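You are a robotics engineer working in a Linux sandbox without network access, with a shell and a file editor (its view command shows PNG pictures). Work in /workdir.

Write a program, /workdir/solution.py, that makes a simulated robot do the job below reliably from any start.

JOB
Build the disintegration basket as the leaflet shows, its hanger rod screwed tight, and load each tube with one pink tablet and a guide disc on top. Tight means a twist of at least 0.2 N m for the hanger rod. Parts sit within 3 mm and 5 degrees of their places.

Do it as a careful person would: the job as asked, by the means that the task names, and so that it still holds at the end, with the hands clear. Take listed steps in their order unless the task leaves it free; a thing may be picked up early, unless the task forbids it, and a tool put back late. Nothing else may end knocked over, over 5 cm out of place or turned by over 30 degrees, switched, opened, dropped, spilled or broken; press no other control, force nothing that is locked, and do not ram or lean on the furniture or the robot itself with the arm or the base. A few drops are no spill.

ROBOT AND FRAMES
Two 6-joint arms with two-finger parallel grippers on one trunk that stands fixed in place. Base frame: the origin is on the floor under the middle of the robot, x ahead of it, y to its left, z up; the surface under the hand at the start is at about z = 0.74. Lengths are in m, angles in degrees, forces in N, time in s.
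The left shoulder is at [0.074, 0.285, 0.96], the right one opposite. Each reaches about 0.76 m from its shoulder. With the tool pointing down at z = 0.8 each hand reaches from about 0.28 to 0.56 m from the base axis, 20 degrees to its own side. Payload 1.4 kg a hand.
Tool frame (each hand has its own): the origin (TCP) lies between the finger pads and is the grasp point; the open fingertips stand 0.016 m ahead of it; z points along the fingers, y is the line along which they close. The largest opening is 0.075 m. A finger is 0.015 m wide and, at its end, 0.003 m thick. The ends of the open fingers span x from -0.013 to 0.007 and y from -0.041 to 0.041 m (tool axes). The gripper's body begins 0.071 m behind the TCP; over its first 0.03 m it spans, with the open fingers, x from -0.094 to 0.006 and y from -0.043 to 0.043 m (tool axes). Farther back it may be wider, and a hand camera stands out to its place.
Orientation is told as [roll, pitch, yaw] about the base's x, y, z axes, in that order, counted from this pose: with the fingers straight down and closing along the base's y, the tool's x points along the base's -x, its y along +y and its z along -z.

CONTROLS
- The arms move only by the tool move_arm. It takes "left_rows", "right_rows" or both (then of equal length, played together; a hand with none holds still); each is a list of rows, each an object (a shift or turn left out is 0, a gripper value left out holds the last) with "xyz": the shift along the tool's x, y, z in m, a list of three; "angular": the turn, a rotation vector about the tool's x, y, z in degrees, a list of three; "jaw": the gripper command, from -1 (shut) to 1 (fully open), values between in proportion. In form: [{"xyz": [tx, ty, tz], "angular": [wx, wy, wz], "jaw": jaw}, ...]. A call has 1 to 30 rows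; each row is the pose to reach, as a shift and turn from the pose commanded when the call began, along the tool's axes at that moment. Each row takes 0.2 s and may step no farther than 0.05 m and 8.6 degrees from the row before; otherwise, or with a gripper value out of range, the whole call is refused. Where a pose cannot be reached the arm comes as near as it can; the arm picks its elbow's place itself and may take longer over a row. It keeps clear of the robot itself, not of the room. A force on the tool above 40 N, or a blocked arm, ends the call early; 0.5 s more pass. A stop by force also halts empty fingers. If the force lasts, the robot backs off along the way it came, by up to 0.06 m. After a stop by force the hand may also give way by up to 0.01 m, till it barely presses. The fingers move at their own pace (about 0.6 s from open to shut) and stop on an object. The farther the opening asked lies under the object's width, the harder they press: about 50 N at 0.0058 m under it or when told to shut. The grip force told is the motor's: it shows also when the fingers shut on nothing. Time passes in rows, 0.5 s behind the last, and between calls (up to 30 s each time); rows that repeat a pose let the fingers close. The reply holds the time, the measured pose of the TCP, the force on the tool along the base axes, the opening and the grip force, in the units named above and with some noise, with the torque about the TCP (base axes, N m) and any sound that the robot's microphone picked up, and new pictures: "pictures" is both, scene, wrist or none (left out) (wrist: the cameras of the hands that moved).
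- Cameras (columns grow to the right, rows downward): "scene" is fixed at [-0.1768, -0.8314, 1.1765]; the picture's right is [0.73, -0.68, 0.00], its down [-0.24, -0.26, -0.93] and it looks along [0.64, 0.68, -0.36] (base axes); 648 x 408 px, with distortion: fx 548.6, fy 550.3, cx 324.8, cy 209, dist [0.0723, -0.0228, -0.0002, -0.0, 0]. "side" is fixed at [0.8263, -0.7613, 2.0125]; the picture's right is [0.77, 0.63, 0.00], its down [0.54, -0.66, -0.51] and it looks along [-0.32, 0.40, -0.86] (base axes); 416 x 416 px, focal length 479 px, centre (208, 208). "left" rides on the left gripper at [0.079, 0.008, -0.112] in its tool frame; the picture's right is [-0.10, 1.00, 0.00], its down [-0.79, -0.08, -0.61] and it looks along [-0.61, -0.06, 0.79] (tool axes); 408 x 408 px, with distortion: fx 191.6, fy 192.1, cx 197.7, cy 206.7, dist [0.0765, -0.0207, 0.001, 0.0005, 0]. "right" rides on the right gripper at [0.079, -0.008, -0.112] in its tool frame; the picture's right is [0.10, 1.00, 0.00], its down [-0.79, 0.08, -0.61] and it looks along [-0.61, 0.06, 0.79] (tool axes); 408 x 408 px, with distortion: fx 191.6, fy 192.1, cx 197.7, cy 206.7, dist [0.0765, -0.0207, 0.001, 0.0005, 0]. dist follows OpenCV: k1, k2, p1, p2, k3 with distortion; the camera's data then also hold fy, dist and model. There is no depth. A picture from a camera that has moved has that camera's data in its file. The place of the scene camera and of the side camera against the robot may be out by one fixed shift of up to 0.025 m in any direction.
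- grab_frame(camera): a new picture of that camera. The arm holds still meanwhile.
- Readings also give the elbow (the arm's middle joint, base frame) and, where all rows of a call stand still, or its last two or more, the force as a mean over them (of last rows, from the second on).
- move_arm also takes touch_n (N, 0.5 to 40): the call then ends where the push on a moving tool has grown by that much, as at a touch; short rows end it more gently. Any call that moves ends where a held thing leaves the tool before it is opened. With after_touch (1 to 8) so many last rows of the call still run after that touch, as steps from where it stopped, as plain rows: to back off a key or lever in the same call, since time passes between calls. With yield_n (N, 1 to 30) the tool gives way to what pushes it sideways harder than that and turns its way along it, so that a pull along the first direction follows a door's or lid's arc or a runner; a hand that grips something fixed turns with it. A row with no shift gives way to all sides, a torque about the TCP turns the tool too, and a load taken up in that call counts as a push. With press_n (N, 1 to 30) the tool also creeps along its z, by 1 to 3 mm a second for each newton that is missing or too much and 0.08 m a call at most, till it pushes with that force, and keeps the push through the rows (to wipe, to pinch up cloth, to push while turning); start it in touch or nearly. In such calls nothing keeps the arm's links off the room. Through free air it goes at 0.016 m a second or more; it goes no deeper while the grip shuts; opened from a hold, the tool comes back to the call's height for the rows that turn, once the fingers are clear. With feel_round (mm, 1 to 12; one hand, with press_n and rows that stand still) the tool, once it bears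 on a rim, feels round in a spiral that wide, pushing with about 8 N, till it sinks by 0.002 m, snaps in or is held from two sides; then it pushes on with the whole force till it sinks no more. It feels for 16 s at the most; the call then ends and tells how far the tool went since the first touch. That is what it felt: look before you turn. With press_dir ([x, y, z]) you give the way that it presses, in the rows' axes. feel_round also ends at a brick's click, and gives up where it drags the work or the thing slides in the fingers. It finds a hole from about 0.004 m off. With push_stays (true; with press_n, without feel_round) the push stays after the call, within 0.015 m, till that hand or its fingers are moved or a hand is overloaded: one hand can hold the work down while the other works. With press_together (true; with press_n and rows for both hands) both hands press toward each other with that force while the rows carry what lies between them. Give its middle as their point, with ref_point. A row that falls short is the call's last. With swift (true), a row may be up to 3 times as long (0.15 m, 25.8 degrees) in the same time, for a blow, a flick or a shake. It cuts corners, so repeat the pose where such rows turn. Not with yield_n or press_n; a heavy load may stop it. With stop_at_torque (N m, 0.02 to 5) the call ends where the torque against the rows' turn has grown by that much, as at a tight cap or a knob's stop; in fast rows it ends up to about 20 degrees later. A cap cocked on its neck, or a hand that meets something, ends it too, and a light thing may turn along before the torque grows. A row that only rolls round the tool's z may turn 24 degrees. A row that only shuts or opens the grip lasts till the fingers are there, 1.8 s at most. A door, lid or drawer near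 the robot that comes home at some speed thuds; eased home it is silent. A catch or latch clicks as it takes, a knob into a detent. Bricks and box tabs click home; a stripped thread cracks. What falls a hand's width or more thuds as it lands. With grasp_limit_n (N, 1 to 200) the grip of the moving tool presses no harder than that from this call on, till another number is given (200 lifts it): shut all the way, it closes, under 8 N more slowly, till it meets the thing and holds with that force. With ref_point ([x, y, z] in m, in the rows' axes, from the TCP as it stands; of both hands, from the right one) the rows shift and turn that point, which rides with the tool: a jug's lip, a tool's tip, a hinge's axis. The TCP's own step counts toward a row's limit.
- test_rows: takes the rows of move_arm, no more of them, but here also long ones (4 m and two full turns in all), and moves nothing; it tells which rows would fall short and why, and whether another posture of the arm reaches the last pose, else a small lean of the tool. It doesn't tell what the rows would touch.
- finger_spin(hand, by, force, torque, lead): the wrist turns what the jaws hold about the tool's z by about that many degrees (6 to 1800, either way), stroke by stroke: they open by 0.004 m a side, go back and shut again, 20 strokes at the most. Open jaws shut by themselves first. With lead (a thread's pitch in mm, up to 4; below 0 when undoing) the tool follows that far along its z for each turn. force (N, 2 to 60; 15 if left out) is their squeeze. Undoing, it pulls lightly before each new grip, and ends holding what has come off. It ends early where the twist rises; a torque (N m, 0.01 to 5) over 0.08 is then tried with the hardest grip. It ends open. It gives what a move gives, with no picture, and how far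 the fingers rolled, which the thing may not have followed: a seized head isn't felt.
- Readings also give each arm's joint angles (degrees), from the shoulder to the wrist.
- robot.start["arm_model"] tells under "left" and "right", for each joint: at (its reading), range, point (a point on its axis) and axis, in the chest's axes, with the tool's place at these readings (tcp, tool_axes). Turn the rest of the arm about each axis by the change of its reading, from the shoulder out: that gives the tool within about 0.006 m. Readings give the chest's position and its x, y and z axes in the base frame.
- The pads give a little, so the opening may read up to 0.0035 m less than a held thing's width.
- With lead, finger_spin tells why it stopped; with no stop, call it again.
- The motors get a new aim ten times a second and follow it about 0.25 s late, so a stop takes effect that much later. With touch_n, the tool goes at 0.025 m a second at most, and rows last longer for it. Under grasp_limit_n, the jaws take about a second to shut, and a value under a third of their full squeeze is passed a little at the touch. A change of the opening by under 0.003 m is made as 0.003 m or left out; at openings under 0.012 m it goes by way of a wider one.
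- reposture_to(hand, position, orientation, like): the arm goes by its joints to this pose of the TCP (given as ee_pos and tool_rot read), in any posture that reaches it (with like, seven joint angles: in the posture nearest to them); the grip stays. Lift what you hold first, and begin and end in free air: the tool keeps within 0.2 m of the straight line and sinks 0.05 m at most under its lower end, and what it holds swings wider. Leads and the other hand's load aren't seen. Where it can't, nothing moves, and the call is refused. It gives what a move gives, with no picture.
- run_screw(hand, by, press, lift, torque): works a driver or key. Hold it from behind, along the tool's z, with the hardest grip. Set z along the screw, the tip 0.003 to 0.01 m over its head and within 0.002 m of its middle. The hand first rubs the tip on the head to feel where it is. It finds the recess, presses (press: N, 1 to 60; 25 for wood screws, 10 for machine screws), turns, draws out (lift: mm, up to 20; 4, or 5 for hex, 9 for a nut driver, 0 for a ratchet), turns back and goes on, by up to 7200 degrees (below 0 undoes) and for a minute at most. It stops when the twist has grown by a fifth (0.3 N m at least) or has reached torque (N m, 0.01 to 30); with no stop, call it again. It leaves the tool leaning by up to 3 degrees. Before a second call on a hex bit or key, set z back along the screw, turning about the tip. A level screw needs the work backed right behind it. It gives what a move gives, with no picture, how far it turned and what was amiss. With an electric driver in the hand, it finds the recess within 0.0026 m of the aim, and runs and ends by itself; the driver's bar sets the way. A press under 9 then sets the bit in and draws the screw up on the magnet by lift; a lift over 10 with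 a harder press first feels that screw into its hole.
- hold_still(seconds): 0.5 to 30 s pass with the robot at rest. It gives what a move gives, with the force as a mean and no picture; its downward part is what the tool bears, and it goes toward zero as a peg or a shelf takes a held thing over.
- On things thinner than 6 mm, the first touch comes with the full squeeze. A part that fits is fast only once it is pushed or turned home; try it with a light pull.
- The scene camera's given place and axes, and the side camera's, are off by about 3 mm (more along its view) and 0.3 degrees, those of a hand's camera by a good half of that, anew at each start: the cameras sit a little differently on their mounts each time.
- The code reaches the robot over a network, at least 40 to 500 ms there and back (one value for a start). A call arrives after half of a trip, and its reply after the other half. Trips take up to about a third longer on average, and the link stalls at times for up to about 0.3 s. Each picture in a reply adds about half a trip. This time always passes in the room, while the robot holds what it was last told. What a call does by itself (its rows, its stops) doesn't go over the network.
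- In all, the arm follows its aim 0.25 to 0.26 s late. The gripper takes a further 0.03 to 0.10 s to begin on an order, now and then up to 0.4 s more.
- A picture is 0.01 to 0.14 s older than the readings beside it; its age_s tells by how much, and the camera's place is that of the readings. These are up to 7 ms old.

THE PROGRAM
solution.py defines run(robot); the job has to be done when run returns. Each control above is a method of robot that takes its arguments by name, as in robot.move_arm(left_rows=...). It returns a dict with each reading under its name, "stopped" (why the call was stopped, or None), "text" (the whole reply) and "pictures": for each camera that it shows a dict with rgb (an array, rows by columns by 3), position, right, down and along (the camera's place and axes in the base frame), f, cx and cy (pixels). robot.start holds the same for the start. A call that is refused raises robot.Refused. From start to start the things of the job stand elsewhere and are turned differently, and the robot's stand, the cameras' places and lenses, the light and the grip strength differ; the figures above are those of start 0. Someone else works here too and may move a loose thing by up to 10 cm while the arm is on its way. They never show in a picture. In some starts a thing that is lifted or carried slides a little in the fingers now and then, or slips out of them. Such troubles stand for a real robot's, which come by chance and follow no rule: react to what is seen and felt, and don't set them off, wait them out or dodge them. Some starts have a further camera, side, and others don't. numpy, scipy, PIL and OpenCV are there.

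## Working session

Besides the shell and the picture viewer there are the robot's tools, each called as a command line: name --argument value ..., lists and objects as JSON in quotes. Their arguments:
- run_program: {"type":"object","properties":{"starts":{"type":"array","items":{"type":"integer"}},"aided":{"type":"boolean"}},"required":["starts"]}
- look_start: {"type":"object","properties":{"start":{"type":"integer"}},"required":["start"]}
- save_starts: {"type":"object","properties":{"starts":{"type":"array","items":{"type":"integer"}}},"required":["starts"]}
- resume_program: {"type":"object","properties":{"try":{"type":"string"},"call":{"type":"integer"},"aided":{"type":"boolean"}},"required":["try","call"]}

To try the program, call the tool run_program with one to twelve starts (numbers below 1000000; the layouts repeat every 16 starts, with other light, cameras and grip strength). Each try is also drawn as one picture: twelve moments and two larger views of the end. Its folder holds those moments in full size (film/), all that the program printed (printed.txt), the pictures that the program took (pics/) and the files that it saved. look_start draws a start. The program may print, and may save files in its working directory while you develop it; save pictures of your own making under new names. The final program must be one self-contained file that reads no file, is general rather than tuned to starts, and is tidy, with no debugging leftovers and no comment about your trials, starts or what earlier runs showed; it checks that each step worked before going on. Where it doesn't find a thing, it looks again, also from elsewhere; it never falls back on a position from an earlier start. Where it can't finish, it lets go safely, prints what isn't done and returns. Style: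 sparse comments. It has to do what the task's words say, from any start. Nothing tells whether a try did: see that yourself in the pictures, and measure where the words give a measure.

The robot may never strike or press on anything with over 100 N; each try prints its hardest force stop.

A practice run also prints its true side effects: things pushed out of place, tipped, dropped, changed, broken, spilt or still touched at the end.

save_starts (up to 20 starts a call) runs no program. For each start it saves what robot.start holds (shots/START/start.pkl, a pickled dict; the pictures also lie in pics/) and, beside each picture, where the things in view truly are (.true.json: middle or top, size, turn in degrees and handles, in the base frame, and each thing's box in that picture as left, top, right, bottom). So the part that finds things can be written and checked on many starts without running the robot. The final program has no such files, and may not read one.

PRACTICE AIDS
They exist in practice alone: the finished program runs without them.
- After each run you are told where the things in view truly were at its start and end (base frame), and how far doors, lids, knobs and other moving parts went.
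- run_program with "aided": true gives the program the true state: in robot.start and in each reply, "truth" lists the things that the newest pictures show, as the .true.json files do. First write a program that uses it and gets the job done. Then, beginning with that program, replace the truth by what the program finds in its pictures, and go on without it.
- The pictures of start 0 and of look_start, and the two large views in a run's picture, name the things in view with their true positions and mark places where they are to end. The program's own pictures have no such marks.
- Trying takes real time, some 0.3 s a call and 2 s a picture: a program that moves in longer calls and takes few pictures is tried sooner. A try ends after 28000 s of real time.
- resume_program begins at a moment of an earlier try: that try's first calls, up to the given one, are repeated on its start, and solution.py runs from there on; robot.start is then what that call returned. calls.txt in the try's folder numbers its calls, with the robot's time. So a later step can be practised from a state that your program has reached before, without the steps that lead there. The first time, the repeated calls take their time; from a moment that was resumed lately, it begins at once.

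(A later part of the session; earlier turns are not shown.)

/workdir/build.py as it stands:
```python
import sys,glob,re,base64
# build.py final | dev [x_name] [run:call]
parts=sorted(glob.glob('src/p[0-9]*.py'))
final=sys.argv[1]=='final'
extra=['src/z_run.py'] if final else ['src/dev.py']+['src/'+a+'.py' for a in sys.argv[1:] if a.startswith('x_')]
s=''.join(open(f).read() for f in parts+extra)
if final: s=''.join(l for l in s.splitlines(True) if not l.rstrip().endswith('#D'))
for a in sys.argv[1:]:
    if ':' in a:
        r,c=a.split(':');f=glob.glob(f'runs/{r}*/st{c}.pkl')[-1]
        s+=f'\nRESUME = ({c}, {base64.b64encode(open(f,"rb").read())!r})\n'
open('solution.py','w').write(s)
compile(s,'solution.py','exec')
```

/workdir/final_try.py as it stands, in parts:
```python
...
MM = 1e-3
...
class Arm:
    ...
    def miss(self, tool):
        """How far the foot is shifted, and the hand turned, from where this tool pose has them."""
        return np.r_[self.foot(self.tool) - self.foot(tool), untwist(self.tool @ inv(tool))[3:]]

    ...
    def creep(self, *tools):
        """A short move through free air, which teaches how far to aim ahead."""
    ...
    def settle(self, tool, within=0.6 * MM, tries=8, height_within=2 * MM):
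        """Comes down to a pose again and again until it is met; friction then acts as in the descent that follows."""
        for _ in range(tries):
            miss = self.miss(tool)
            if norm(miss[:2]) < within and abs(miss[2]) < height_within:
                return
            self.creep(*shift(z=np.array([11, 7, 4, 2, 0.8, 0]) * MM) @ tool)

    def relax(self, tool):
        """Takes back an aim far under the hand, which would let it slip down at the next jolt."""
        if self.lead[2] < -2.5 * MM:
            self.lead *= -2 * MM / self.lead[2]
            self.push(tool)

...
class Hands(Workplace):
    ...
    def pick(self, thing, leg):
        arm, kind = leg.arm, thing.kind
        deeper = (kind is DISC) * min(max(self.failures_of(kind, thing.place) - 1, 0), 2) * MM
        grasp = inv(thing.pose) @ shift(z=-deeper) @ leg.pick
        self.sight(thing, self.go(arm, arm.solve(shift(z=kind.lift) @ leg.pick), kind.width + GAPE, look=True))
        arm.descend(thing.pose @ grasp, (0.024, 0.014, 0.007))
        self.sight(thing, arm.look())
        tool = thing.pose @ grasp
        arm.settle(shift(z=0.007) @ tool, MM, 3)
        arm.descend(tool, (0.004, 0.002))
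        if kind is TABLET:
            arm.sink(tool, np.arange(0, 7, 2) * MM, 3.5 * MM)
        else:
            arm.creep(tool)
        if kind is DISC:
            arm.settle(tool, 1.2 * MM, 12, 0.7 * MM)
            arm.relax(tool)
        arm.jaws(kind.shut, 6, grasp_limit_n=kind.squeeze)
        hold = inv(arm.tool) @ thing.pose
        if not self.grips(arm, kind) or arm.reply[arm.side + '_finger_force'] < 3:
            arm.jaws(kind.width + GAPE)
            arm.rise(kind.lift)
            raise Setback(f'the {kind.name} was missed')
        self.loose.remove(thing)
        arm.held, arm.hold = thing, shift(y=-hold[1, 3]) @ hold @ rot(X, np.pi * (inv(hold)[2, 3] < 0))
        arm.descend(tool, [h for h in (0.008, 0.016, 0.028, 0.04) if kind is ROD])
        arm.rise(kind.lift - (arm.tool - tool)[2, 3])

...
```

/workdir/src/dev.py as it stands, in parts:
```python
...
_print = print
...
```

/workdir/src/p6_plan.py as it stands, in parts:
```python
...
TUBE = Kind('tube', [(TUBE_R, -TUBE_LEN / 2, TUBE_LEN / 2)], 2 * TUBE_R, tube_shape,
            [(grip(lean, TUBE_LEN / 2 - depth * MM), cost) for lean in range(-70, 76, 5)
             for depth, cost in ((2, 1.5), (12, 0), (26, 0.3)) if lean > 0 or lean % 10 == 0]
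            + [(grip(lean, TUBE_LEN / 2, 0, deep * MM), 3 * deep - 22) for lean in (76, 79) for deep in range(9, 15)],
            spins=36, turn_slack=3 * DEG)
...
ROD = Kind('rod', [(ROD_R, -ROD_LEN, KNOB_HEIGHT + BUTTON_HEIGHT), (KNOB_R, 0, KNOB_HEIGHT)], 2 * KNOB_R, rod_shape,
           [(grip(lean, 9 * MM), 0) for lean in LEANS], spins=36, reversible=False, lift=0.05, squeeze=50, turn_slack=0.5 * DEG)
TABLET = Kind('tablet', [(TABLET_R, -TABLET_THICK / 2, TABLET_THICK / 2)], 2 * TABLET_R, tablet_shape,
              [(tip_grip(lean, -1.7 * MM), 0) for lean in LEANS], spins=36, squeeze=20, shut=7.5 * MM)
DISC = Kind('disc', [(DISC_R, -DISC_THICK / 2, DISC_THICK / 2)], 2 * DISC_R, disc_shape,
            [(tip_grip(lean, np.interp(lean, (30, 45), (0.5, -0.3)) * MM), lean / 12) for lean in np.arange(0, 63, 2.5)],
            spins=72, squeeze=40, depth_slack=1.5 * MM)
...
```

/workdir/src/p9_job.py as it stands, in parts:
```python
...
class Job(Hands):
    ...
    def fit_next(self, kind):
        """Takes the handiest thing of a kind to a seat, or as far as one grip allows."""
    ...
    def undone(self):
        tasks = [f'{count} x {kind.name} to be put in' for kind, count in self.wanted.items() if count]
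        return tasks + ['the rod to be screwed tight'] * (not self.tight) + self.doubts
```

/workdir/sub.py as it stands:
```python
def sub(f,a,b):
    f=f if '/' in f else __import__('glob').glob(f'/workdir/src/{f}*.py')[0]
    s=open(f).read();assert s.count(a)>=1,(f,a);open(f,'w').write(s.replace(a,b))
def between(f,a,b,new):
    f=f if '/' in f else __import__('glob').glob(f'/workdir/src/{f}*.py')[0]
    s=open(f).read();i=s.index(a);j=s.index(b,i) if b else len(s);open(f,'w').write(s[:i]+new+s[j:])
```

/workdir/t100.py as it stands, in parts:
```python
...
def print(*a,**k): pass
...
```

```bash
cd /workdir; sed -n 195,246p runs/060_start175/dbg.txt | cut -c1-200; cat src/p6_plan.py
```

```text
TUBE 2 [826.16 275.4  778.8 ] ('left', 26.9, False, 79, 11) call 161
  go left 11 31 0 [815. 275. 855.] [ -2.  85.  29. -12.  -2.  -1.]
  sight tube 0.16 9 [0.73 2.55 0.84] -0.6
SETBACK the tube is not where it was call 163
DUMP 163
   glide [-1.36 -1.44 -5.77  0.03  0.2  -0.  ] lead [-0.88 -1.75 -0.51 -0.    0.    0.  ] 0.0 [5.6, 0.3, 0.0] 
  go left 1 24 -35 [297. 397. 980.] [22.  8. 97. 76.  0.  0.]
  go left 1 6 -35 [315. 276. 980.] [-5.  7. 97. 76.  1.  0.]
  go left 1 7 -22 [269. 150. 980.] [-35.   7.  97.  76.   1.   0.]
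  go left 1 8 -25 [403.  28. 980.] [-38.  35.  58.  72.   1.   0.]
  go left 1 6 -35 [467. 141. 980.] [-21.  36.  58.  72.   1.   0.]
  go left 1 6 -35 [496. 276. 980.] [-3. 36. 58. 72.  1.  0.]
  go left 1 7 -35 [477. 428. 980.] [17. 36. 58. 72.  0.  0.]
  go left 1 11 -35 [ 230.  399. 1000.] [ 30.  -5. 106.  80.   0.   0.]
  go right 1 4 -35 [ 305. -397.  980.] [-22.   7.  97.  76.   0.   0.]
  go right 1 6 -35 [ 323. -276.  980.] [ 5.  8. 97. 76.  0.  0.]
  go right 1 6 -30 [ 277. -150.  980.] [35.  8. 97. 76. -0. -0.]
  go right 1 8 -29 [410. -28. 980.] [38. 36. 57. 72. -0. -0.]
  go right 1 6 -35 [ 474. -141.  980.] [21. 36. 57. 72. -0. -0.]
  go right 1 7 -35 [ 503. -276.  980.] [ 3. 36. 57. 72.  0.  0.]
  go right 1 7 -35 [ 485. -428.  980.] [-17.  36.  57.  72.   0.   0.]
  rim 0 0.99 False
  rim 1 0.02 True
  rim 2 0.14 True
  rim 3 1.0 False
  rim 4 0.08 True
  rim 5 1.0 False
tube [(0.8, 735, -151, 777), (0.77, 648, 37, 778), (0.73, 825, 275, 778), (0.28, 853, 278, 751), (0.16, 882, 259, 755)]
top plate [(0.92, 469, 61, 748)]
rod [(0.73, 526, -287, 758), (0.26, 344, -223, 760), (0.22, 703, -327, 761), (0.19, 953, 244, 761), (0.17, 278, -300, 759)]
tablet [(0.95, 574, -166, 743), (0.91, 290, -84, 745), (0.89, 322, -180, 757), (0.89, 460, -40, 744), (0.89, 329, -109, 751), (0.88, 361, 4, 744)]
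disc [(0.98, 386, -182, 759), (0.92, 403, -140, 759), (0.91, 421, -97, 759), (0.89, 334, -309, 759), (0.89, 351, -267, 759), (0.89, 369, -224, 759), (0.29, 320, -177, 757), (0.18, 231, -49, 745)]
DUMP 180
TUBE 2 [824.85 274.79 778.93] ('left', 23.5, False, 79, 11) call 180
  go right 1 11 -35 [ 237. -399. 1000.] [-30.  -5. 106.  80.   0.   0.]
  go left 6 33 -13 [816. 275. 854.] [ -2.  86.  28. -12.  -2.  -1.]
  sight tube 0.14 8 [0.22 0.22 1.27] -1.6
   glide [ 1.57 -0.51  4.07  0.1  -0.34 -0.08] lead [ 0.61 -2.64 -1.61 -0.    0.   -0.  ] 0.0 [6.2, 0.1, -0.4] 
   glide [ 0.53 -0.6  -2.98  0.13  0.37 -0.18] lead [-0.47  0.74 -4.66 -0.    0.    0.  ] 0.09 [2.6, -0.6, 0.7] 
   glide [ 0.   -0.21 -4.28  0.14  0.47 -0.07] lead [-0.8   3.24 -2.42 -0.    0.    0.  ] 0.18 [5.2, 0.3, -1.0] 
  sight tube 0.4 38 [ 0.55  1.6  -1.61] 5.7
   glide [-1.3  -2.06  3.95  0.03 -0.4  -0.18] lead [-0.8   3.4   0.79 -0.    0.    0.  ] 0.3 [-3.2, 1.0, 0.8] 
   glide [ 1.38 -0.79  5.99 -0.   -0.81 -0.27] lead [ 0.18  4.94 -2.17 -0.    0.    0.  ] 0.3 [4.2, -0.4, -0.1] 
   glide [-0.98  0.05 -4.58  0.06  0.5  -0.03] lead [-0.85  5.54 -6.67  0.    0.6   0.21] 0.24 [1.4, -0.1, 0.5] 
   glide [-0.78 -0.17 -3.29  0.07  0.8  -0.18] lead [-0.12  5.5  -3.23  0.    0.6   0.21] 0.3 [3.6, 0.0, 0.4] 
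   glide [-1.56 -0.1  -4.39  0.05  0.7  -0.17] lead [ 0.47  5.63 -0.76 -0.05  0.01  0.34] 0.29 [-1.7, -0.3, -0.2] 
   glide [ 1.75  0.65  6.61 -0.02 -0.81  0.18] lead [ 1.64  5.71  2.53 -0.09 -0.52  0.47] 0.25 [-3.6, 0.0, 1.0] 
  tips 76.29657861090428 [1.75 0.65 6.61]
  width 0.0 54.0
   glide [ 0.08 -0.25 -9.14  0.03  0.71  0.  ] lead [ 0.25  2.75 -2.42 -0.08  0.09  0.34] 0.29 [-12.7, -0.1, 4.2] 
SETBACK the tube was missed call 197
DUMP 197


# ---------------------------------------------------------------- what stands on the bench

BATCH = 2000  # poses that are checked at a time


class Solid:
    """A box about its middle, or a cylinder along its z. One that does not bear only marks room to keep out of."""

    def __init__(self, pose, size, is_round=False, bears=True):
        self.pose, self.half, self.is_round, self.bears = pose, np.array(size) / 2, is_round, bears

    def distance(self, points):
        local = abs((points - self.pose[:3, 3]) @ self.pose[:3, :3])
        x, y, z = local[..., 0] - self.half[0], local[..., 1] - self.half[1], local[..., 2] - self.half[2]
        if self.is_round:
            x, y = np.hypot(local[..., 0], local[..., 1]) - self.half[0], -1.
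        outside = np.sqrt(np.maximum(x, 0) ** 2 + np.maximum(y, 0) ** 2 + np.maximum(z, 0) ** 2)
        return outside + np.minimum(np.maximum(np.maximum(x, y), z), 0)


def block(foot, length, width, height, bears=True):
    return Solid(foot @ shift(z=height / 2), (length, width, height), bears=bears)


def post(foot, radius, height):
    return Solid(foot @ shift(z=height / 2), (2 * radius, 2 * radius, height), True)


def clearance(solids, tools, balls, far=0.03):
    """For each tool pose, the smallest gap (up to far) between balls that ride on it and the bench or the solids."""
    if tools.size > 16 * BATCH:
        parts = np.array_split(tools.reshape(-1, 4, 4), tools.size // (16 * BATCH) + 1)
        return np.concatenate([clearance(solids, part, balls, far) for part in parts]).reshape(tools.shape[:-2])
    points = carry(tools, balls[:, :3])
    gap = np.minimum((points[..., 2] - balls[:, 3]).min(-1) - TABLE, far)
    for group in np.array_split(np.argsort(balls[:, 2]), min(4, len(balls))):
        middle = balls[group, :3].mean(0)
        bound = (norm(balls[group, :3] - middle) + balls[group, 3]).max()
        middles = carry(tools, middle[None])[..., 0, :]
        for solid in solids:
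            near = solid.distance(middles) < bound + gap
            if near.any():
                gap[near] = np.minimum(gap[near], (solid.distance(points[near][:, group]) - balls[group, 3]).min(-1))
    return gap


def sight_room(solids, place, toward):
    """How widely the line of sight that leaves a place in some direction passes the solids."""
    line = place + unit(toward)[..., None, :] * np.arange(0.025, 0.09, 0.008)[:, None]
    return np.minimum.reduce([solid.distance(line).min(-1) for solid in solids])


def grip(lean, height, ahead=0., deep=9 * MM):
    """The tool in a thing's frame: the point (ahead, deep) of the fingers lies on the thing's axis at this height."""
    return shift(z=height) @ facing(0, lean * DEG) @ shift(-ahead, 0, -deep)


def tip_grip(lean, lowest):
    """A grip with the lowest corner of the fingers at a given height, and near the thing's axis."""
    beside = min(1.4 / np.tan(2 * max(lean, 1) * DEG), 7) * MM
    return shift(-beside, 0, lowest) @ grip(lean, 0, 7 * MM, 15 * MM)


class Kind:
    """A kind of part: its cylinders (radius, bottom, top), how it looks, and the grips that suit it, each with a cost.
    The jaws close on it to shut at the least, so that a tablet on its edge is not crushed."""

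    def __init__(self, name, parts, width, shape, grips, spins=24, reversible=True, lift=0.035, squeeze=25, shut=0.,
                 depth_slack=0.15 * MM, turn_slack=DEG):
        self.name, self.parts, self.width, self.shape = name, parts, width, shape
        self.lift, self.squeeze, self.shut = lift, squeeze, shut
        self.depth_slack, self.turn_slack = depth_slack, turn_slack
        self.apart = 0.05 if not reversible else 0.85 * width
        self.bottom, self.top = min(low for _, low, _ in parts), max(high for _, _, high in parts)
        self.grips, self.grip_costs = map(np.array, zip(*grips))
        self.turns = rot(Z, np.arange(spins) * 2 * np.pi / spins)
        if reversible:
            self.turns = np.vstack([self.turns, rot(X, np.pi) @ self.turns])
        rings = [circle((0, 0, z), radius, 8 + 10 * (radius > 0.02), np.zeros(3))[0] for radius, low, high in parts
                 for z in np.linspace(low, high, int((high - low) / 0.02) + 2)]
        self.balls = np.pad(np.vstack(rings), ((0, 0), (0, 1)))

    def solids(self, pose):
        return [post(pose @ shift(z=low), radius, high - low) for radius, low, high in self.parts]


LEANS = range(0, 61, 5)
TUBE = Kind('tube', [(TUBE_R, -TUBE_LEN / 2, TUBE_LEN / 2)], 2 * TUBE_R, tube_shape,
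            [(grip(lean, TUBE_LEN / 2 - depth * MM), cost) for lean in range(-70, 76, 5)
             for depth, cost in ((2, 1.5), (12, 0), (26, 0.3)) if lean > 0 or lean % 10 == 0]
            + [(grip(lean, TUBE_LEN / 2, 0, deep * MM), 3 * deep - 22) for lean in (76, 79) for deep in range(9, 15)],
            spins=36, turn_slack=3 * DEG)
LID = Kind('top plate', [(PLATE_R, -LID_THICK, 0), (HUB_R, 0, HUB_HEIGHT)], 2 * HUB_R, lid_shape,
           [(rot(Z, spin * DEG) @ tip_grip(lean, 2.5 * MM), 0) for lean in LEANS for spin in range(0, 60, 10)],
           spins=6, reversible=False, depth_slack=MM, turn_slack=3 * DEG)
ROD = Kind('rod', [(ROD_R, -ROD_LEN, KNOB_HEIGHT + BUTTON_HEIGHT), (KNOB_R, 0, KNOB_HEIGHT)], 2 * KNOB_R, rod_shape,
           [(grip(lean, 9 * MM), 0) for lean in LEANS], spins=36, reversible=False, lift=0.05, squeeze=50, turn_slack=0.5 * DEG)
TABLET = Kind('tablet', [(TABLET_R, -TABLET_THICK / 2, TABLET_THICK / 2)], 2 * TABLET_R, tablet_shape,
              [(tip_grip(lean, -1.7 * MM), 0) for lean in LEANS], spins=36, squeeze=20, shut=7.5 * MM)
DISC = Kind('disc', [(DISC_R, -DISC_THICK / 2, DISC_THICK / 2)], 2 * DISC_R, disc_shape,
            [(tip_grip(lean, np.interp(lean, (30, 45), (0.5, -0.3)) * MM), lean / 12) for lean in np.arange(0, 63, 2.5)],
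            spins=72, squeeze=40, depth_slack=1.5 * MM)


class Thing:
    def __init__(self, kind, pose, merit=1.):
        self.kind, self.pose, self.merit = kind, pose, merit
        self.in_lee = None  # whether the basket, once it stands, puts it out of easy reach

    @property
    def place(self):
        return self.pose[:3, 3]

    @property
    def solids(self):
        return self.kind.solids(self.pose)


def furniture(plan, base, things):
    """The stand, the racks, the leaflet and other blocks on the bench."""
    foot = base @ shift(z=TABLE - PLATE_Z)
    solids = [block(foot, 0.14, 0.14, 0.012), block(foot, 0.112, 0.112, 0.019), post(foot, PLATE_R, PLATE_Z - TABLE),
              post(base, 0.004, 0.016)]
    for pose, length, width in itertools.islice(plan.patches(plan.fuse(lambda view: np.float32(is_blue(view.colour)), TABLE + 0.008) > 0.5, 0.04), 1):
        solids += [block(pose, length, width, 0.008), block(pose, length - 0.045, width - 0.045, 0.015, False)]
    discs = [thing.place for thing in things if thing.kind is DISC]
    rack = find_disc_rack(plan, discs)
    if rack is not None:
        rail = RAIL_OFFSET * np.sign(sum(np.sign((disc - rack[:3, 3]) @ rack[:3, 1]) for disc in discs) + 0.5)
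        solids += [block(rack, *DISC_RACK), block(rack @ shift(y=rail), DISC_RACK[0], 0.017, 0.014),
                   block(rack @ shift(y=-rail), DISC_RACK[0], 0.012, 0.014)]
    leaflet = find_leaflet_foot(plan)
    if leaflet is not None:
        solids.append(block(leaflet @ rot(Y, 28 * DEG) @ shift(0.1, 0, -0.01), 0.2, 0.45, 0.32, False))
    places = plan.point(*np.indices(plan.shape), TABLE)
    dark = cv2.morphologyEx(np.uint8(plan.fuse('grey', TABLE + 0.004) < 0.76), cv2.MORPH_CLOSE, np.ones((7, 7))) > 0
    dark &= (np.minimum.reduce([solid.distance(places) for solid in solids]) > 0.03) & (abs(carry(inv(foot), places)[..., 0]) < 0.19)
    blocks = [block(pose, length, width, 0.1, False) for pose, length, width in plan.patches(dark, 0.04) if max(length, width) > 0.11]
    solids += [solid for solid in blocks if all(solid.distance(thing.place) > 0 for thing in things)]
    return solids


# ---------------------------------------------------------------- planning

BODY = [block(shift(-0.02), 0.32, 0.44, 1.4), block(shift(), 0.325, 0.87, 0.92),
        *(post(shift(0.06, y), 0.075, 1.01) for y in (-0.3, 0.3))]
FOREARM_BALLS = np.array([[0, 0, -z, 0.04] for z in (0, 0.05, 0.1)])


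def stretch_cost(q):
    """High where the elbow is nearly straight, and the arm follows its aim badly."""
    return (29 * DEG / (q[..., 2] - ELBOW_BEND)) ** 1.5


class Goal:
    """Where a thing is to be taken or let go; the hand comes straight down to it from rise above.
    After failures, other postures are preferred."""

    def __init__(self, kind, pose, solids, rise, gape, sight_cost=0, failures=0, most_lean=np.pi):
        self.kind, self.pose, self.solids, self.rise, self.gape = kind, pose, solids, rise, gape
        self.sight_cost, self.most_lean = sight_cost, most_lean
        self.whim, self.taste = min(2 * failures, 4), np.random.default_rng(failures).normal(0, 1.5, 6)
        self.tables = {}

    def judge(self, arm, tools):
        """The cost of each tool pose: infinite where it is out of reach or something is in the way."""
        costs = np.full(len(tools), np.inf)
        q, q_above = arm.solve(tools), arm.solve(shift(z=self.rise) @ tools)
        which = np.flatnonzero(~np.isnan(q + q_above).any(-1) & (-tools[:, 2, 2] >= np.cos(self.most_lean)))
        hand = hand_balls(self.kind.width + self.gape)
        solids = self.solids + BODY
        which = which[clearance(solids + self.kind.solids(self.pose), tools[which], hand, 0.001) > 0.5 * MM]
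        shut = hand_balls(max(self.kind.width + min(self.gape, -1.5 * MM), 0))
        which = which[clearance(self.solids, tools[which], shut, 0.001) > 0.5 * MM]
        hand = np.vstack([hand, shut[shut[:, 0] == FINGERTIP[0]]])
        lifts = shift(z=np.r_[0.006, np.arange(0.025, self.rise + 0.015, 0.025)])
        gap = clearance(solids, lifts[:, None] @ tools[which], hand, 0.012).min(0)
        body_gap = clearance(solids, lifts[:, None] @ tools[which], PALM, 0.025).min(0)
        body_gap = np.minimum(body_gap, clearance(self.solids, arm.root @ link_frames(q[which])[1], FOREARM_BALLS))
        q, stretch = q[which], np.maximum(stretch_cost(q), stretch_cost(q_above))[which]
        eye = (tools[which] @ arm.mount)[:, :3, 3] - self.pose[:3, 3]
        cost = (0.008 / np.maximum(gap, 1e-4) + 0.02 / np.maximum(body_gap, 1e-4) + stretch
                + (abs(q[:, 4:]) / [1.3, 1.7]).sum(1) ** 2 + 2 * np.maximum(0.5 - unit(eye)[:, 2], 0) / 0.3)
        cost += self.sight_cost * np.clip(1.5 - 2.5 * sight_room(solids, self.pose[:3, 3], eye) / self.kind.width, 0, 1)
        cost += self.whim * np.cos(q @ self.taste) ** 2
        costs[which] = np.where((gap > 1 * MM) & (body_gap > 4 * MM), cost, np.inf)
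        return costs

    def options(self, arm, grips):
        """For each grip, the lowest cost and the tool pose that has it."""
        tools = self.pose @ self.kind.turns[None] @ grips[:, None]
        costs = self.judge(arm, tools.reshape(-1, 4, 4)).reshape(tools.shape[:2])
        return costs.min(1), tools[np.arange(len(grips)), costs.argmin(1)]

    def table(self, arm):
        if arm not in self.tables:
            self.tables[arm] = self.options(arm, self.kind.grips)
        return self.tables[arm]


def best_leg(arms, start, end):
    """The best way to carry a thing from one goal to another in one grip."""
    legs = []
    for arm in arms:
        (there, picks), (back, places) = start.table(arm), end.table(arm)
        costs = there + back + start.kind.grip_costs
        k = costs.argmin()
        legs.append(SimpleNamespace(cost=costs[k], arm=arm, pick=picks[k], place=places[k], end=end))
    return min(legs, key=lambda leg: leg.cost)


def first_leg(arms, start, end, rests):
    """The first leg of the cheapest journey, which may set the thing down once or twice to take it anew."""
    best = best_leg(arms, start, end)
    cost, stop_cost = best.cost, 6
    if cost > 14:
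        firsts = [leg for leg in (best_leg(arms, start, rest) for rest in rests) if leg.cost < np.inf]
        lasts = [(best_leg(arms, rest, end).cost, rest) for rest in rests]
        for leg in firsts:
            onward = min(last + (0 if rest is leg.end else stop_cost + best_leg(arms, leg.end, rest).cost)
                         for last, rest in lasts)
            if leg.cost + stop_cost + onward < cost:
                best, cost = leg, leg.cost + stop_cost + onward
    return best if cost < np.inf else None


def odd_leg(arms, start, rests, random):
    """The best leg to a rest among many grips that lie a little beside the usual ones, if there is any."""
    short = 0 if start.kind is TUBE and is_upright(start.pose) else 4.5 * MM  # a short grip would topple a tube
    count = min(2500, 180000 // len(start.kind.turns))
    beside = random.uniform([-3 * MM, 0, -short, 0, -3 * DEG, 0], [3 * MM, 0, 0, 0, 3 * DEG, 0], (count, 6))
    usual = random.choice(len(start.kind.grips), len(beside))
    grips = rot(Z, random.uniform(0, 10 * DEG, len(beside))) @ start.kind.grips[usual] @ twist(beside)
    legs = []
    for arm in arms:
        there, picks = start.options(arm, grips)
        there += start.kind.grip_costs[usual] + norm(beside[:, :3]) / MM
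        best = np.argsort(there)[:20]
        for rest in rests:
            back, places = rest.options(arm, grips[best])
            legs += [SimpleNamespace(cost=there[k] + cost, arm=arm, pick=picks[k], place=place, end=rest)
                     for k, cost, place in zip(best, back, places) if there[k] + cost < np.inf]
    return min(legs, key=lambda leg: leg.cost, default=None)


def free_spots(arms, solids, base, count=4):
    """Open places on the bench in easy reach of an arm."""
    u, v = grid(np.arange(-0.18, 0.1, 0.015), np.arange(-0.45, 0.45, 0.015))
    places = carry(base, np.c_[u, v, 0 * u + TABLE - PLATE_Z])
    room = np.minimum.reduce([solid.distance(places) for solid in solids + BODY])
    reach = np.array([norm((places - arm.root[:3, 3])[:, :2]) for arm in arms])
    merit = np.minimum(room, 0.08) - 0.4 * np.maximum(abs(reach - 0.38).min(0) - 0.05, 0) - 0.03 * reach.max(0)
    spots = []
    for k in np.argsort(-merit):
        if len(spots) < count and room[k] > 0.03 and all(norm(places[k] - spot) > 0.09 for spot in spots):
            spots.append(places[k])
    return spots


def rests_for(kind, spots, solids):
    """Ways to set a thing down for a new grip."""
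    height = -kind.bottom
    poses = [at(spot) @ shift(z=height + drop) for spot in spots for drop in ((0, 0.009) if height < 0.006 else (0,))]
    if kind is TUBE:
        poses += [lying(spot + [0, 0, TUBE_R], turn * DEG) for spot in spots for turn in range(0, 180, 30)]
    return [Goal(kind, pose, solids, kind.lift, 0.01) for pose in poses
            if min(solid.distance(carry(pose, kind.balls[:, :3])).min() for solid in solids) > 0.012]
```

```bash
cd /workdir; cat > t130.py <<'E'
import glob,re,numpy as np,collections
d=collections.defaultdict(list)
for f in sorted(glob.glob('runs/05[0-9]*/dbg.txt')+glob.glob('runs/06*/dbg.txt')):
    k=None
    for l in open(f):
        m=re.match(r'(TUBE|TOP PLATE|ROD|TABLET|DISC) ',l)
        if m:k=m.group(1)
        m=re.match(r'FETCH (tube|top plate|rod|tablet|disc)',l)
        if m:k=m.group(1).upper()
        m=re.match(r'  tips (\S+) \[(.*)\]',l)
        if m: d[k].append([float(x) for x in m.group(2).split()])
for k,v in d.items():
    v=np.array(v);print(k,len(v),np.quantile(v[:,2],[0,.02,.1,.5,.9,.98,1]).round(1),np.quantile(np.hypot(v[:,0],v[:,1]),[.5,.9,.98,1]).round(1))
E
python t130.py
```

```text
TUBE 215 [-4.6 -2.7 -1.2 -0.1  1.   1.9  6.6] [0.6 1.2 1.7 3.7]
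TOP PLATE 31 [-1.3 -1.2 -0.8 -0.2  0.4  0.5  0.5] [0.5 1.2 1.3 1.4]
ROD 33 [-2.2 -2.  -1.3 -0.2  0.8  1.6  2. ] [0.5 0.9 1.1 1.4]
TABLET 176 [-5.4 -4.1 -2.8 -1.7 -0.8 -0.2  4.5] [0.7 1.5 2.8 3.5]
DISC 176 [-2.8 -1.4 -0.7  0.   0.6  1.2  1.9] [0.6 1.1 2.8 3.6]
```

```bash
cd /workdir; cat > e.py <<'E'
from sub import *
sub('p8','''        else:
            arm.creep(tool)
        if kind is DISC:
            arm.settle(tool, 1.2 * MM, 12, 0.7 * MM)
            arm.relax(tool)
''','''        elif kind is DISC:
            arm.creep(tool)
            arm.settle(tool, 1.2 * MM, 12, 0.7 * MM)
            arm.relax(tool)
        else:
            arm.land(tool)
''')
sub('p3','''    def relax(self, tool):''','''    def land(self, tool):
        """Comes down to a pose, and goes on where friction has stopped the hand above it."""
        for _ in range(4):
            self.creep(tool)
            if self.miss(tool)[2] < 2 * MM:
                return

    def relax(self, tool):''')
E
cp -r src src_bak14; python e.py; cat src/dev.py; cat src/x_disc.py src/x_jig.py; ls runs/060_start175/st*
```

```text
# ================================================================ development only
import pickle as _pickle, time as _time, traceback as _tb, io as _io, base64 as _b64, sys as _sys
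np.set_printoptions(precision=2, suppress=True, linewidth=200)
_print = print
RESUME = None


class Halt(Exception):
    pass


def print(*a, **k):
    if 'file' in k: return _print(*a, **k)
    with open('dbg.txt', 'a') as f: _print(*a, file=f, **k)


class _P(_pickle.Pickler):
    def persistent_id(s, o):
        if isinstance(o, Logged): return 'robot'
        if isinstance(o, dict) and 'stopped' in o and 'text' in o: return 'reply'
        if isinstance(o, (type, Kind)):
            return next((n for n, v in globals().items() if v is o and n != 'SimpleNamespace'), None)


def undump(data, robot):
    u = _pickle.Unpickler(_io.BytesIO(data))
    u.persistent_load = lambda n: robot if n == 'robot' else robot.start if n == 'reply' else globals()[n]
    return u.load()


class Logged:
    def __init__(s, robot, first=0):
        s._r = robot; s.start = robot.start; s.Refused = robot.Refused; s.log = [('start', {}, robot.start)]; s.tag = ''; s.first = first

    def __getattr__(s, name):
        def call(**kw):
            rep = getattr(s._r, name)(**kw)
            s.log.append((name, dict(kw, tag=s.tag), dict(rep)))
            return rep
        return call

    @property
    def n(s): return s.first + len(s.log) - 1

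    setbacks = 0

    def setback(s):
        s.setbacks += 1
        if s.setbacks > 7: raise Halt

    def disc(s, arm):
        return [(round(t['centre'][0] * 1e3), round(t['centre'][1] * 1e3), round(t['centre'][2] * 1e3), t['tilt']) for t in arm.reply.get('truth', []) if 'disc' in t['name'] and t['centre'][2] > 0.83]

    def dump(s, job):
        with open(f'st{s.n}.pkl', 'wb') as f: _P(f).dump(job)
        print('DUMP', s.n)

    def save(s, **extra):
        _pickle.dump(dict(log=s.log, first=s.first, **extra), open('log.pkl', 'wb'))


def main(job):
    if job.base is None: job.set_up()
    job.work()
    job.finish()
    _print('undone', job.undone())


def run(robot):
    robot = Logged(robot, RESUME[0] if RESUME else 0)
    job = undump(_b64.b64decode(RESUME[1]), robot) if RESUME else Job(robot)
    try:
        main(job)
    except Halt:
        pass
    except Exception:
        _tb.print_exc(file=_sys.stdout)
    robot.dump(job)
    robot.save()


def main(job):
    job.fitted[-1].pose = at(job.base[:3, 3] + [0, 0, HUB_TOP])
    job.work()
    _print('undone', job.undone())


def main(job):
    for arm in job.arms:
        arm.take(job.robot.start); arm.aim = arm.reading; arm.aim_in_doubt = True; arm.held = None
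    job.loose = []
    _print(getattr(job.uppermost(0), 'name', None))
    job.finish()
runs/060_start175/st118.pkl
runs/060_start175/st161.pkl
runs/060_start175/st163.pkl
runs/060_start175/st180.pkl
runs/060_start175/st197.pkl
runs/060_start175/st214.pkl
runs/060_start175/st230.pkl
runs/060_start175/st246.pkl
runs/060_start175/st275.pkl
runs/060_start175/st36.pkl
runs/060_start175/st422.pkl
runs/060_start175/st439.pkl
runs/060_start175/st455.pkl
runs/060_start175/st471.pkl
runs/060_start175/st85.pkl
```

```bash
cd /workdir; cat > src/x_one.py <<'E'


def main(job):
    try:
        job.fit_next(job.kind)
    except Setback as setback:
        print('SETBACK', setback)
    _print('undone', job.undone())
E
python build.py dev x_one 060_start175:180
```

```text
(no output)
```

resume_program --try "060_start175" --call 180 --aided true

```text
start 175: the program ran to its end; ended at 416 s after 3 calls; force stops 0; side effects: none; picture: runs/061_start175/film.png
truly, at the start (base frame, m): basket tube middle [0.64, 0.039, 0.779], turned 164.0 degrees; pink test tablet middle [0.452, -0.039, 0.743], turned 4.0 degrees; guide disc middle [0.414, -0.096, 0.759], turned -112.0 degrees; basket tube middle [0.675, 0.292, 0.779], turned 69.0 degrees; pink test tablet middle [0.282, -0.083, 0.743], turned 73.0 degrees; guide disc middle [0.397, -0.138, 0.759], turned -112.0 degrees; basket tube middle [0.728, -0.148, 0.779], turned 127.0 degrees; guide disc middle [0.379, -0.181, 0.759], turned -112.0 degrees; basket tube middle [0.815, 0.278, 0.779], turned 57.0 degrees; pink test tablet middle [0.353, 0.005, 0.743], turned -47.0 degrees; guide disc middle [0.362, -0.224, 0.759], turned -112.0 degrees; basket tube middle [0.57, 0.107, 0.779], turned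 54.0 degrees; pink test tablet middle [0.322, -0.108, 0.749], turned -7.0 degrees; guide disc middle [0.345, -0.266, 0.759], turned -112.0 degrees; basket tube middle [0.586, 0.219, 0.779], turned -37.0 degrees; pink test tablet middle [0.315, -0.18, 0.757], turned -131.0 degrees
truly, at the end (base frame, m): basket tube middle [0.64, 0.039, 0.779], turned 164.0 degrees; pink test tablet middle [0.452, -0.039, 0.743], turned 4.0 degrees; guide disc middle [0.414, -0.096, 0.759], turned -112.0 degrees; basket tube middle [0.572, -0.065, 0.799], turned 34.0 degrees; pink test tablet middle [0.282, -0.083, 0.743], turned 73.0 degrees; guide disc middle [0.397, -0.138, 0.759], turned -112.0 degrees; basket tube middle [0.728, -0.148, 0.779], turned 127.0 degrees; pink test tablet middle [0.567, -0.164, 0.743], turned -163.0 degrees; guide disc middle [0.379, -0.181, 0.759], turned -112.0 degrees; basket tube middle [0.815, 0.278, 0.779], turned 57.0 degrees; pink test tablet middle [0.353, 0.005, 0.743], turned -47.0 degrees; guide disc middle [0.362, -0.224, 0.759], turned -112.0 degrees; basket tube middle [0.624, -0.05, 0.799], turned 39.0 degrees; pink test tablet middle [0.322, -0.108, 0.749], turned -7.0 degrees; guide disc middle [0.345, -0.266, 0.759], turned -112.0 degrees; basket tube middle [0.616, -0.02, 0.799], turned -73.0 degrees
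undone ['3 x tube to be put in', '1 x top plate to be put in', '1 x rod to be put in', '6 x tablet to be put in', '6 x disc to be put in', 'the rod to be screwed tight']
```

```bash
cd /workdir; cut -c1-200 runs/061_start175/dbg.txt
```

```text
TUBE 2 [824.85 274.79 778.93] ('left', 23.5, False, 79, 11) call 180
  go right 1 11 -35 [ 237. -399. 1000.] [-30.  -5. 106.  80.   0.   0.]
  go left 6 33 -13 [816. 275. 854.] [ -2.  86.  28. -12.  -2.  -1.]
  sight tube 0.28 16 [-0.08  0.47 -0.58] -0.0
SETBACK the tube is not where it was
DUMP 183
```

```bash
cd /workdir; cat src/p7_site.py
```

```text
# ---------------------------------------------------------------- the workplace

PARK = (-30, 0.2, 1.0, 0)
SURVEY = [(-15, 0.26, 0.98, 0), (12, 0.26, 0.98, 0), (42, 0.26, 0.98, 0),
          (45, 0.44, 0.98, 15), (28, 0.44, 0.98, 15), (10, 0.44, 0.98, 15), (-10, 0.44, 0.98, 15)]
ELSEWHERE = [(0, 0.19, 0.95, -15), (30, 0.19, 0.95, -15), (55, 0.3, 0.98, 0),
             (48, 0.55, 0.97, 32), (34, 0.55, 0.97, 32), (20, 0.55, 0.97, 32), (4, 0.55, 0.97, 32), (-14, 0.55, 0.97, 32)]
OWN_WIDTH = 0.45  # to either side of the stand; what lies farther out is likely somebody else's
AMPLE_ROOM, LEAST_ROOM, DETOUR_COST = 50 * MM, 15 * MM, 0.04
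SEATS = {TUBE: at(HOLES) @ shift(z=TUBE_LEN / 2 - POCKET_DEPTH),
         LID: shift(z=np.array([LID_TOP])),
         ROD: shift(z=np.array([HUB_TOP + 4 * MM])),
         TABLET: at(HOLES) @ shift(z=LID_TOP + 8 * MM),
         DISC: at(HOLES) @ shift(z=LID_TOP + MM)}
FINDERS = {TUBE: find_tubes, LID: find_lid, ROD: find_holder, DISC: find_discs, TABLET: find_tablets}


class Workplace:
    """The arms, and what they have seen of the bench."""

    def __init__(self, robot):
        self.robot = robot
        self.arms = [Arm(robot, side) for side in ('left', 'right')]
        self.active = None
        self.base = None
        self.fixed, self.loose, self.fitted, self.unseated = [], [], [], []
        self.furniture, self.fences, self.holder = [], [], None
        self.empty = {kind: list(range(len(seats))) for kind, seats in SEATS.items()}
        self.failures = []

    @property
    def wanted(self):
        return {kind: len(seats) for kind, seats in self.empty.items()}

    @property
    def rod_in_holder(self):
        return at([*self.holder.place[:2], TABLE + HOLDER_FLOOR + ROD_LEN])

    def failures_of(self, kind, place):
        return sum(other is kind and norm((spot - place)[:2]) < 0.012 for other, spot in self.failures)

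    def on_base(self, place):
        return norm((place - self.base[:3, 3])[:2]) < PLATE_R + 5 * MM

    def on_bench(self, place):
        """Whether a place is well behind the front edge of the bench."""
        return (place - self.base[:3, 3]) @ self.base[:3, 0] > -0.2

    def solids(self, but=None):
        return self.fixed + self.fences + [solid for thing in self.loose + self.fitted if thing is not but for solid in thing.solids]

    def other_hand(self, arm):
        return post(at(self.arms[arm is self.arms[0]].tool[:3, 3] - [0, 0, 0.03]), 0.11, 0.4)

    def room(self, arm, joints, solids, opening, far=0.04):
        frames = [arm.root @ frame for frame in link_frames(joints)]
        riding = np.vstack([hand_balls(opening), arm.load])
        return np.minimum(clearance(solids + BODY, frames[3], riding, far), clearance(solids, frames[1], FOREARM_BALLS, far))

    def go(self, arm, goal, opening=None, look=False):
        """Takes the arm to these joint angles by the one of a few ways that best keeps its distance without much detour."""
        if np.isnan(goal).any():
            raise Setback('out of reach')
        if self.active not in (None, arm):
            self.park()
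        self.active = arm
        solids = self.solids() + [self.other_hand(arm)]
        last_width = arm.opening if opening is None else opening
        widths = max(arm.opening, last_width), last_width

        def raised(q):
            above = arm.solve(shift(z=np.array([0.03, 0.06, 0.1, 0.15])) @ arm.pose(q))
            return [q, *above[~np.isnan(above).any(1)], *(q - np.outer([0.1, 0.2, 0.35, 0.55], [0, 1, 0, 0, 0, 0]))]

        def gaps(joints, widths, far):
            return np.concatenate([self.room(arm, part, solids, width, far) for part, width in zip(np.array_split(joints, len(widths)), widths)])

        def piece(a, b, *widths):
            joints = np.linspace(a, b, int(abs(a - b).max() / 0.025) + 2)
            places, gap = forward(joints)[:, :3, 3], gaps(joints, widths, AMPLE_ROOM)
            steps = np.r_[0, norm(np.diff(places, axis=0))]
            cost = steps @ (DETOUR_COST + (1 - gap / AMPLE_ROOM) ** 2) + MM * steps.any()
            return SimpleNamespace(joints=joints, places=places, gap=gap, steps=steps, cost=cost)

        ups = [piece(arm.joints, q, widths[0]) for q in raised(arm.joints)]
        downs = [piece(q, goal, widths[1]) for q in raised(goal)]
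        ends = [(up.cost + down.cost + DETOUR_COST * norm(up.places[-1] - down.places[0]), up, down) for up in ups for down in downs]
        best = (np.inf,)
        _n = 0  #D
        for least_cost, up, down in sorted(ends, key=lambda pair: pair[0]):
            if least_cost > best[0] - 2 * MM:
                break
            _n += 1  #D
            way = [up] * (up is not ups[0]) + [piece(up.joints[-1], down.joints[0], *widths)] + [down] * (down is not downs[0])
            gap, gone = np.concatenate([part.gap for part in way]), np.concatenate([part.steps for part in way]).cumsum()
            tight = (np.minimum(LEAST_ROOM, np.minimum(gap[0] + 0.1 * gone, gap[-1] + 0.1 * (gone[-1] - gone))) - gap).max()
            cost = sum(part.cost for part in way) + 10 * max(tight, 0) + (tight > 6 * MM)
            best = min(best, (cost, tight, gap, np.vstack([part.joints for part in way])), key=lambda option: option[0])
        _, tight, gap, joints = best
        print('  go', arm.side, _n, round(_ * 1e3), round(tight * 1e3), (arm.pose(goal)[:3, 3] * 1e3).round(), (goal / DEG).round())  #D
        if tight > 6 * MM or gap[-1] < 0:
            raise Setback('no clear way')
        corners = (joints[:, None] == joints).all(-1).sum(1) > 1
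        corners[[0, -1]] = True
        arm.travel(eased(joints, np.clip(gaps(joints, widths, 0.08) * np.where(corners, 0.4, 1), 0.015, 0.08)), opening=opening, look=look)
        arm.check()
        return arm.look() if look else None

    def park(self):
        arm, self.active = self.active, None
        self.go(arm, arm.station(*PARK))
        self.active = None

    def survey(self, stations, aside=0):
        views = []
        for arm in sorted(self.arms, key=lambda arm: arm is not self.active):
            for swing, *rest in stations:
                with suppress(Setback):
                    views.append(self.go(arm, arm.station(swing + aside, *rest), 0, look=True))
        return views

    def calibration_poses(self, arm, view, base, count=6):
        """Postures of wide variety, well above the bench, from which the camera sees the base."""
        random = np.random.default_rng(0)
        places = base[:3, 3] + random.uniform([-0.25, -0.2, 0.14], [0.03, 0.2, 0.3], (40000, 3))
        yaw, lean, roll = random.uniform([-2.5, -1, -0.6], [2.5, 0.6, 0.6], (40000, 3)).T
        tools = at(places) @ rot(Z, yaw) @ rot(Y, lean) @ rot(X, roll) @ DOWN
        q = arm.solve(tools, 6 * DEG)
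        seen = carry(inv(tools @ arm.mount), base[None, :3, 3])[:, 0]
        uv = view.image_of(seen) - view.centre
        good = (abs(q[:, 0]) < 1.2) & (norm(seen) < 0.34) & (abs(uv - [0, -105]) < [120, 45]).all(1)
        q, tools = q[good], tools[good]
        behind = block(base @ shift(x=0.28), 0.4, 2, 1)
        q = q[clearance([block(base, 2, 2, 0.12), behind, *BODY, self.other_hand(arm)], tools, hand_balls(0)[::3]) > 0.01]
        chosen = [arm.joints]
        for _ in range(count if len(q) else 0):
            chosen.append(q[norm((q[:, None] - chosen) * [3, 2, 2, 1, 1, 0.6]).min(1).argmax()])
        return sorted(chosen[1:], key=lambda q: q[5])

    def calibrate(self, views):
        """Finds the base and the errors of the arms. Returns the views with those taken on the way."""
        calibration = Calibration(self.arms, [spot_fingertip([view for view in views if view.arm is arm]) for arm in self.arms])

        def add(view):
            fit = spot_base(view)
            if fit:
                calibration.add(view, fit)
            return view

        for view in views:
            add(view)
        if not calibration.sightings:
            views += map(add, self.survey(ELSEWHERE))
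        if not calibration.sightings:
            raise Setback('the lower plate was not found')
        calibration.solve()
        base = calibration.base
        self.fixed = [block(base @ shift(z=-0.02), 0.6, 1.4, 0.13), block(base @ shift(x=0.34), 0.3, 0.7, 0.22)]
        for arm in self.arms[::-1]:
            own = next(view for view in views if view.arm is arm)
            for q in self.calibration_poses(arm, own, base):
                with suppress(Setback):
                    views.append(add(self.go(arm, q, look=True)))
        calibration.solve()
        print('calibration', len(calibration.sightings), norm(calibration.misses).round(1), calibration.x[:3], [a.offset / DEG for a in self.arms])  #D
        self.calibration = calibration  #D
        self.base = calibration.base
        for view in views:
            view.update()
        balance_colours(views, self.base)
        return views

    def support(self, pose, kind, reach=0.008):
        """How far up a thing has to go to rest on the bench or the furniture; None if that is more than reach either way."""
        lifts = np.arange(-reach, reach, 0.25 * MM)
        balls = kind.balls * [0.25, 0.25, 1, 1] if is_upright(pose) else kind.balls
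        free = clearance([solid for solid in self.fixed if solid.bears], shift(z=lifts) @ pose, balls) > 0
        return lifts[free.argmax()] if free.any() and not free[0] else None

    def on_support(self, pose, kind, reach=0.008):
        return shift(z=self.support(pose, kind, reach) or 0) @ pose

    def across(self, place):
        return (place - self.base[:3, 3]) @ self.base[:3, 1]

    def merit(self, kind, fit):
        """High for a find that is well seen, lies within the job's part of the bench and rests on something."""
        merit = fit.quality - 3 * max(abs(self.across(fit.place)) - OWN_WIDTH, 0) - self.on_base(fit.place)
        if self.furniture and kind is not ROD:
            merit -= 0.3 * (self.support(fit.pose, kind) is None)
            merit -= 0.5 * any(solid.distance(fit.place) < 4 * MM for solid in self.fixed if solid.half[2] > 0.015)
        return merit

    def likeliest(self, kind, fits, count):
        """The best of the finds, without those that repeat a better one; a few more if some are doubtful."""
        things = []
        for thing in sorted((Thing(kind, fit.pose, self.merit(kind, fit)) for fit in fits), key=lambda thing: -thing.merit):
            if thing.merit > 0.15 and all(norm((thing.place - other.place)[:2]) > kind.apart for other in things):
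                things.append(thing)
        things.sort(key=lambda thing: 0.1 * self.failures_of(kind, thing.place) - thing.merit)
        return things[:count + 2 * any(thing.merit < 0.35 for thing in things[:count])]

    def take_stock(self, views, furnish):
        """Finds the things that are still wanted, and if asked also the furniture. Tells whether all were well seen."""
        plan, wanted = Plan(views, self.base, -0.27, 0.36, 0.64), self.wanted
        fits = {kind: FINDERS[kind](plan) for kind, count in wanted.items() if count}
        if furnish:
            self.furniture = []
            things = [thing for kind in fits for thing in self.likeliest(kind, fits[kind], wanted[kind])]
            self.furniture = furniture(plan, self.base, things)
        if ROD in fits and (furnish or self.holder is None or self.failures_of(ROD, self.holder.place)):
            self.holder = next(iter(self.likeliest(ROD, fits[ROD], 1)), self.holder)
        self.fixed = self.furniture + ([Solid(self.holder.pose, HOLDER)] if self.holder else [])
        things = [thing for kind in fits if kind is not ROD for thing in self.likeliest(kind, fits[kind], wanted[kind])]
        for thing in things:
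            thing.pose = self.on_support(thing.pose, thing.kind)
        if wanted[ROD] and self.holder:
            things.append(Thing(ROD, self.rod_in_holder, self.holder.merit))
        for kind in fits:  #D
            print(kind.name, [(round(float(f.merit), 2), *(f.place * 1e3).round().astype(int).tolist()) for f in self.likeliest(kind, fits[kind], wanted[kind] + 2)])  #D
        self.loose = things + self.unseated
        edges = [side * max([OWN_WIDTH + 0.02] + [side * self.across(thing.place) + 0.07 for thing in things]) for side in (-1, 1)]
        self.fences = [block(self.base @ shift(0.1, edge + 0.3 * np.sign(edge), TABLE - PLATE_Z), 0.5, 0.6, 0.12) for edge in edges]
        return all(self.in_sight(kind) >= count for kind, count in wanted.items())

    def in_sight(self, kind):
        return sum(thing.kind is kind and thing.merit > 0.35 for thing in self.loose)

    def look_round(self, views=(), furnish=False):
        """Takes stock of the bench, and looks again from elsewhere if something is missing."""
        aside = 7 * np.sin(2.4 * len(self.failures))
        views = list(views) or self.survey(SURVEY, aside)
        if not views:
            raise Setback('the bench cannot be seen')
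        self.check_basket(views)
        if not self.take_stock(views, furnish):
            self.take_stock(views + self.survey(ELSEWHERE, aside), furnish)

    def is_seated(self, lid):
        off = untwist(inv(self.base @ SEATS[LID][0]) @ lid)
        return abs(off[:3]).max() < 3 * MM and norm(off[3:5]) < 2 * DEG and abs(off[5]) < 5 * DEG

    def mark_fitted(self, kind, k):
        self.empty[kind].remove(k)
        if kind in (TUBE, LID, ROD):
            self.fitted.append(Thing(kind, self.base @ SEATS[kind][k]))

    def check_basket(self, views):
        """A part that slipped from the hand may have fallen onto its seat, and a tube may have been knocked out."""
        def fit(shape, seat, room, reaches=(3, 2, 1.5)):
            return Fit(best_views(views, seat[:3, 3]) or views, shape, seat, room, reaches)

        def was_tried(kind, k):
            return k in self.empty[kind] and self.failures_of(kind, (self.base @ SEATS[kind][k])[:3, 3]) > 0

        self.unseated = []
        if was_tried(LID, 0):
            seat = self.base @ SEATS[LID][0] @ shift(z=2 * MM)
            lid = max((fit(lid_shape, seat @ rot(Z, turn * DEG), slack(5, 3, 3, 6), (6, 4, 3, 2, 1.5)) for turn in (0, -20, 20)),
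                      key=lambda lid: lid.quality)
            print('  lid', round(lid.quality, 2), untwist(inv(seat) @ lid.pose) / ([MM] * 3 + [DEG] * 3))  #D
            if lid.quality > 0.65 and self.is_seated(lid.pose):
                self.mark_fitted(LID, 0)
            elif lid.quality > 0.65:
                self.unseated = [Thing(LID, lid.pose)]
        if self.empty[LID] and not self.unseated:
            for k, seat in enumerate(self.base @ SEATS[TUBE]):
                quality = fit(rim_shape, seat, slack(1, 1, 0.01, 0.01)).quality
                print('  rim', k, round(quality, 2), k in self.empty[TUBE])  #D
                if was_tried(TUBE, k) and quality > 0.6:
                    self.mark_fitted(TUBE, k)
                elif k not in self.empty[TUBE] and quality < 0.3:
                    self.fitted = [tube for tube in self.fitted if norm(tube.place - seat[:3, 3]) > TUBE_R]
                    self.empty[TUBE].append(k)
```

```bash
cd /workdir; cat > e.py <<'E'
from sub import *
sub('p7','sum(other is kind and norm','sum(other == kind and norm')
E
python e.py; python build.py dev x_one 060_start175:180
```

```text
(no output)
```

resume_program --try "060_start175" --call 180 --aided true

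```text
start 175: the program ran to its end; ended at 460 s after 30 calls; force stops 0; side effects: none; picture: runs/062_start175/film.png
truly, at the start (base frame, m): basket tube middle [0.64, 0.039, 0.779], turned 164.0 degrees; pink test tablet middle [0.452, -0.039, 0.743], turned 4.0 degrees; guide disc middle [0.414, -0.096, 0.759], turned -112.0 degrees; basket tube middle [0.675, 0.292, 0.779], turned 69.0 degrees; pink test tablet middle [0.282, -0.083, 0.743], turned 73.0 degrees; guide disc middle [0.397, -0.138, 0.759], turned -112.0 degrees; basket tube middle [0.728, -0.148, 0.779], turned 127.0 degrees; guide disc middle [0.379, -0.181, 0.759], turned -112.0 degrees; basket tube middle [0.815, 0.278, 0.779], turned 57.0 degrees; pink test tablet middle [0.353, 0.005, 0.743], turned -47.0 degrees; guide disc middle [0.362, -0.224, 0.759], turned -112.0 degrees; basket tube middle [0.57, 0.107, 0.779], turned 54.0 degrees; pink test tablet middle [0.322, -0.108, 0.749], turned -7.0 degrees; guide disc middle [0.345, -0.266, 0.759], turned -112.0 degrees; basket tube middle [0.586, 0.219, 0.779], turned -37.0 degrees; pink test tablet middle [0.315, -0.18, 0.757], turned -131.0 degrees
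truly, at the end (base frame, m): basket tube middle [0.64, 0.039, 0.779], turned 164.0 degrees; pink test tablet middle [0.452, -0.039, 0.743], turned 4.0 degrees; guide disc middle [0.414, -0.096, 0.759], turned -112.0 degrees; basket tube middle [0.572, -0.065, 0.799], turned 34.0 degrees; pink test tablet middle [0.282, -0.083, 0.743], turned 73.0 degrees; guide disc middle [0.397, -0.138, 0.759], turned -112.0 degrees; basket tube middle [0.728, -0.148, 0.779], turned 127.0 degrees; pink test tablet middle [0.567, -0.164, 0.743], turned -163.0 degrees; guide disc middle [0.379, -0.181, 0.759], turned -112.0 degrees; basket tube middle [0.223, -0.156, 0.753], turned 120.0 degrees; pink test tablet middle [0.353, 0.005, 0.743], turned -47.0 degrees; guide disc middle [0.362, -0.224, 0.759], turned -112.0 degrees; basket tube middle [0.624, -0.05, 0.799], turned 39.0 degrees; pink test tablet middle [0.322, -0.108, 0.749], turned -7.0 degrees; guide disc middle [0.345, -0.266, 0.759], turned -112.0 degrees; basket tube middle [0.616, -0.02, 0.799], turned -73.0 degrees
undone ['3 x tube to be put in', '1 x top plate to be put in', '1 x rod to be put in', '6 x tablet to be put in', '6 x disc to be put in', 'the rod to be screwed tight']
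```

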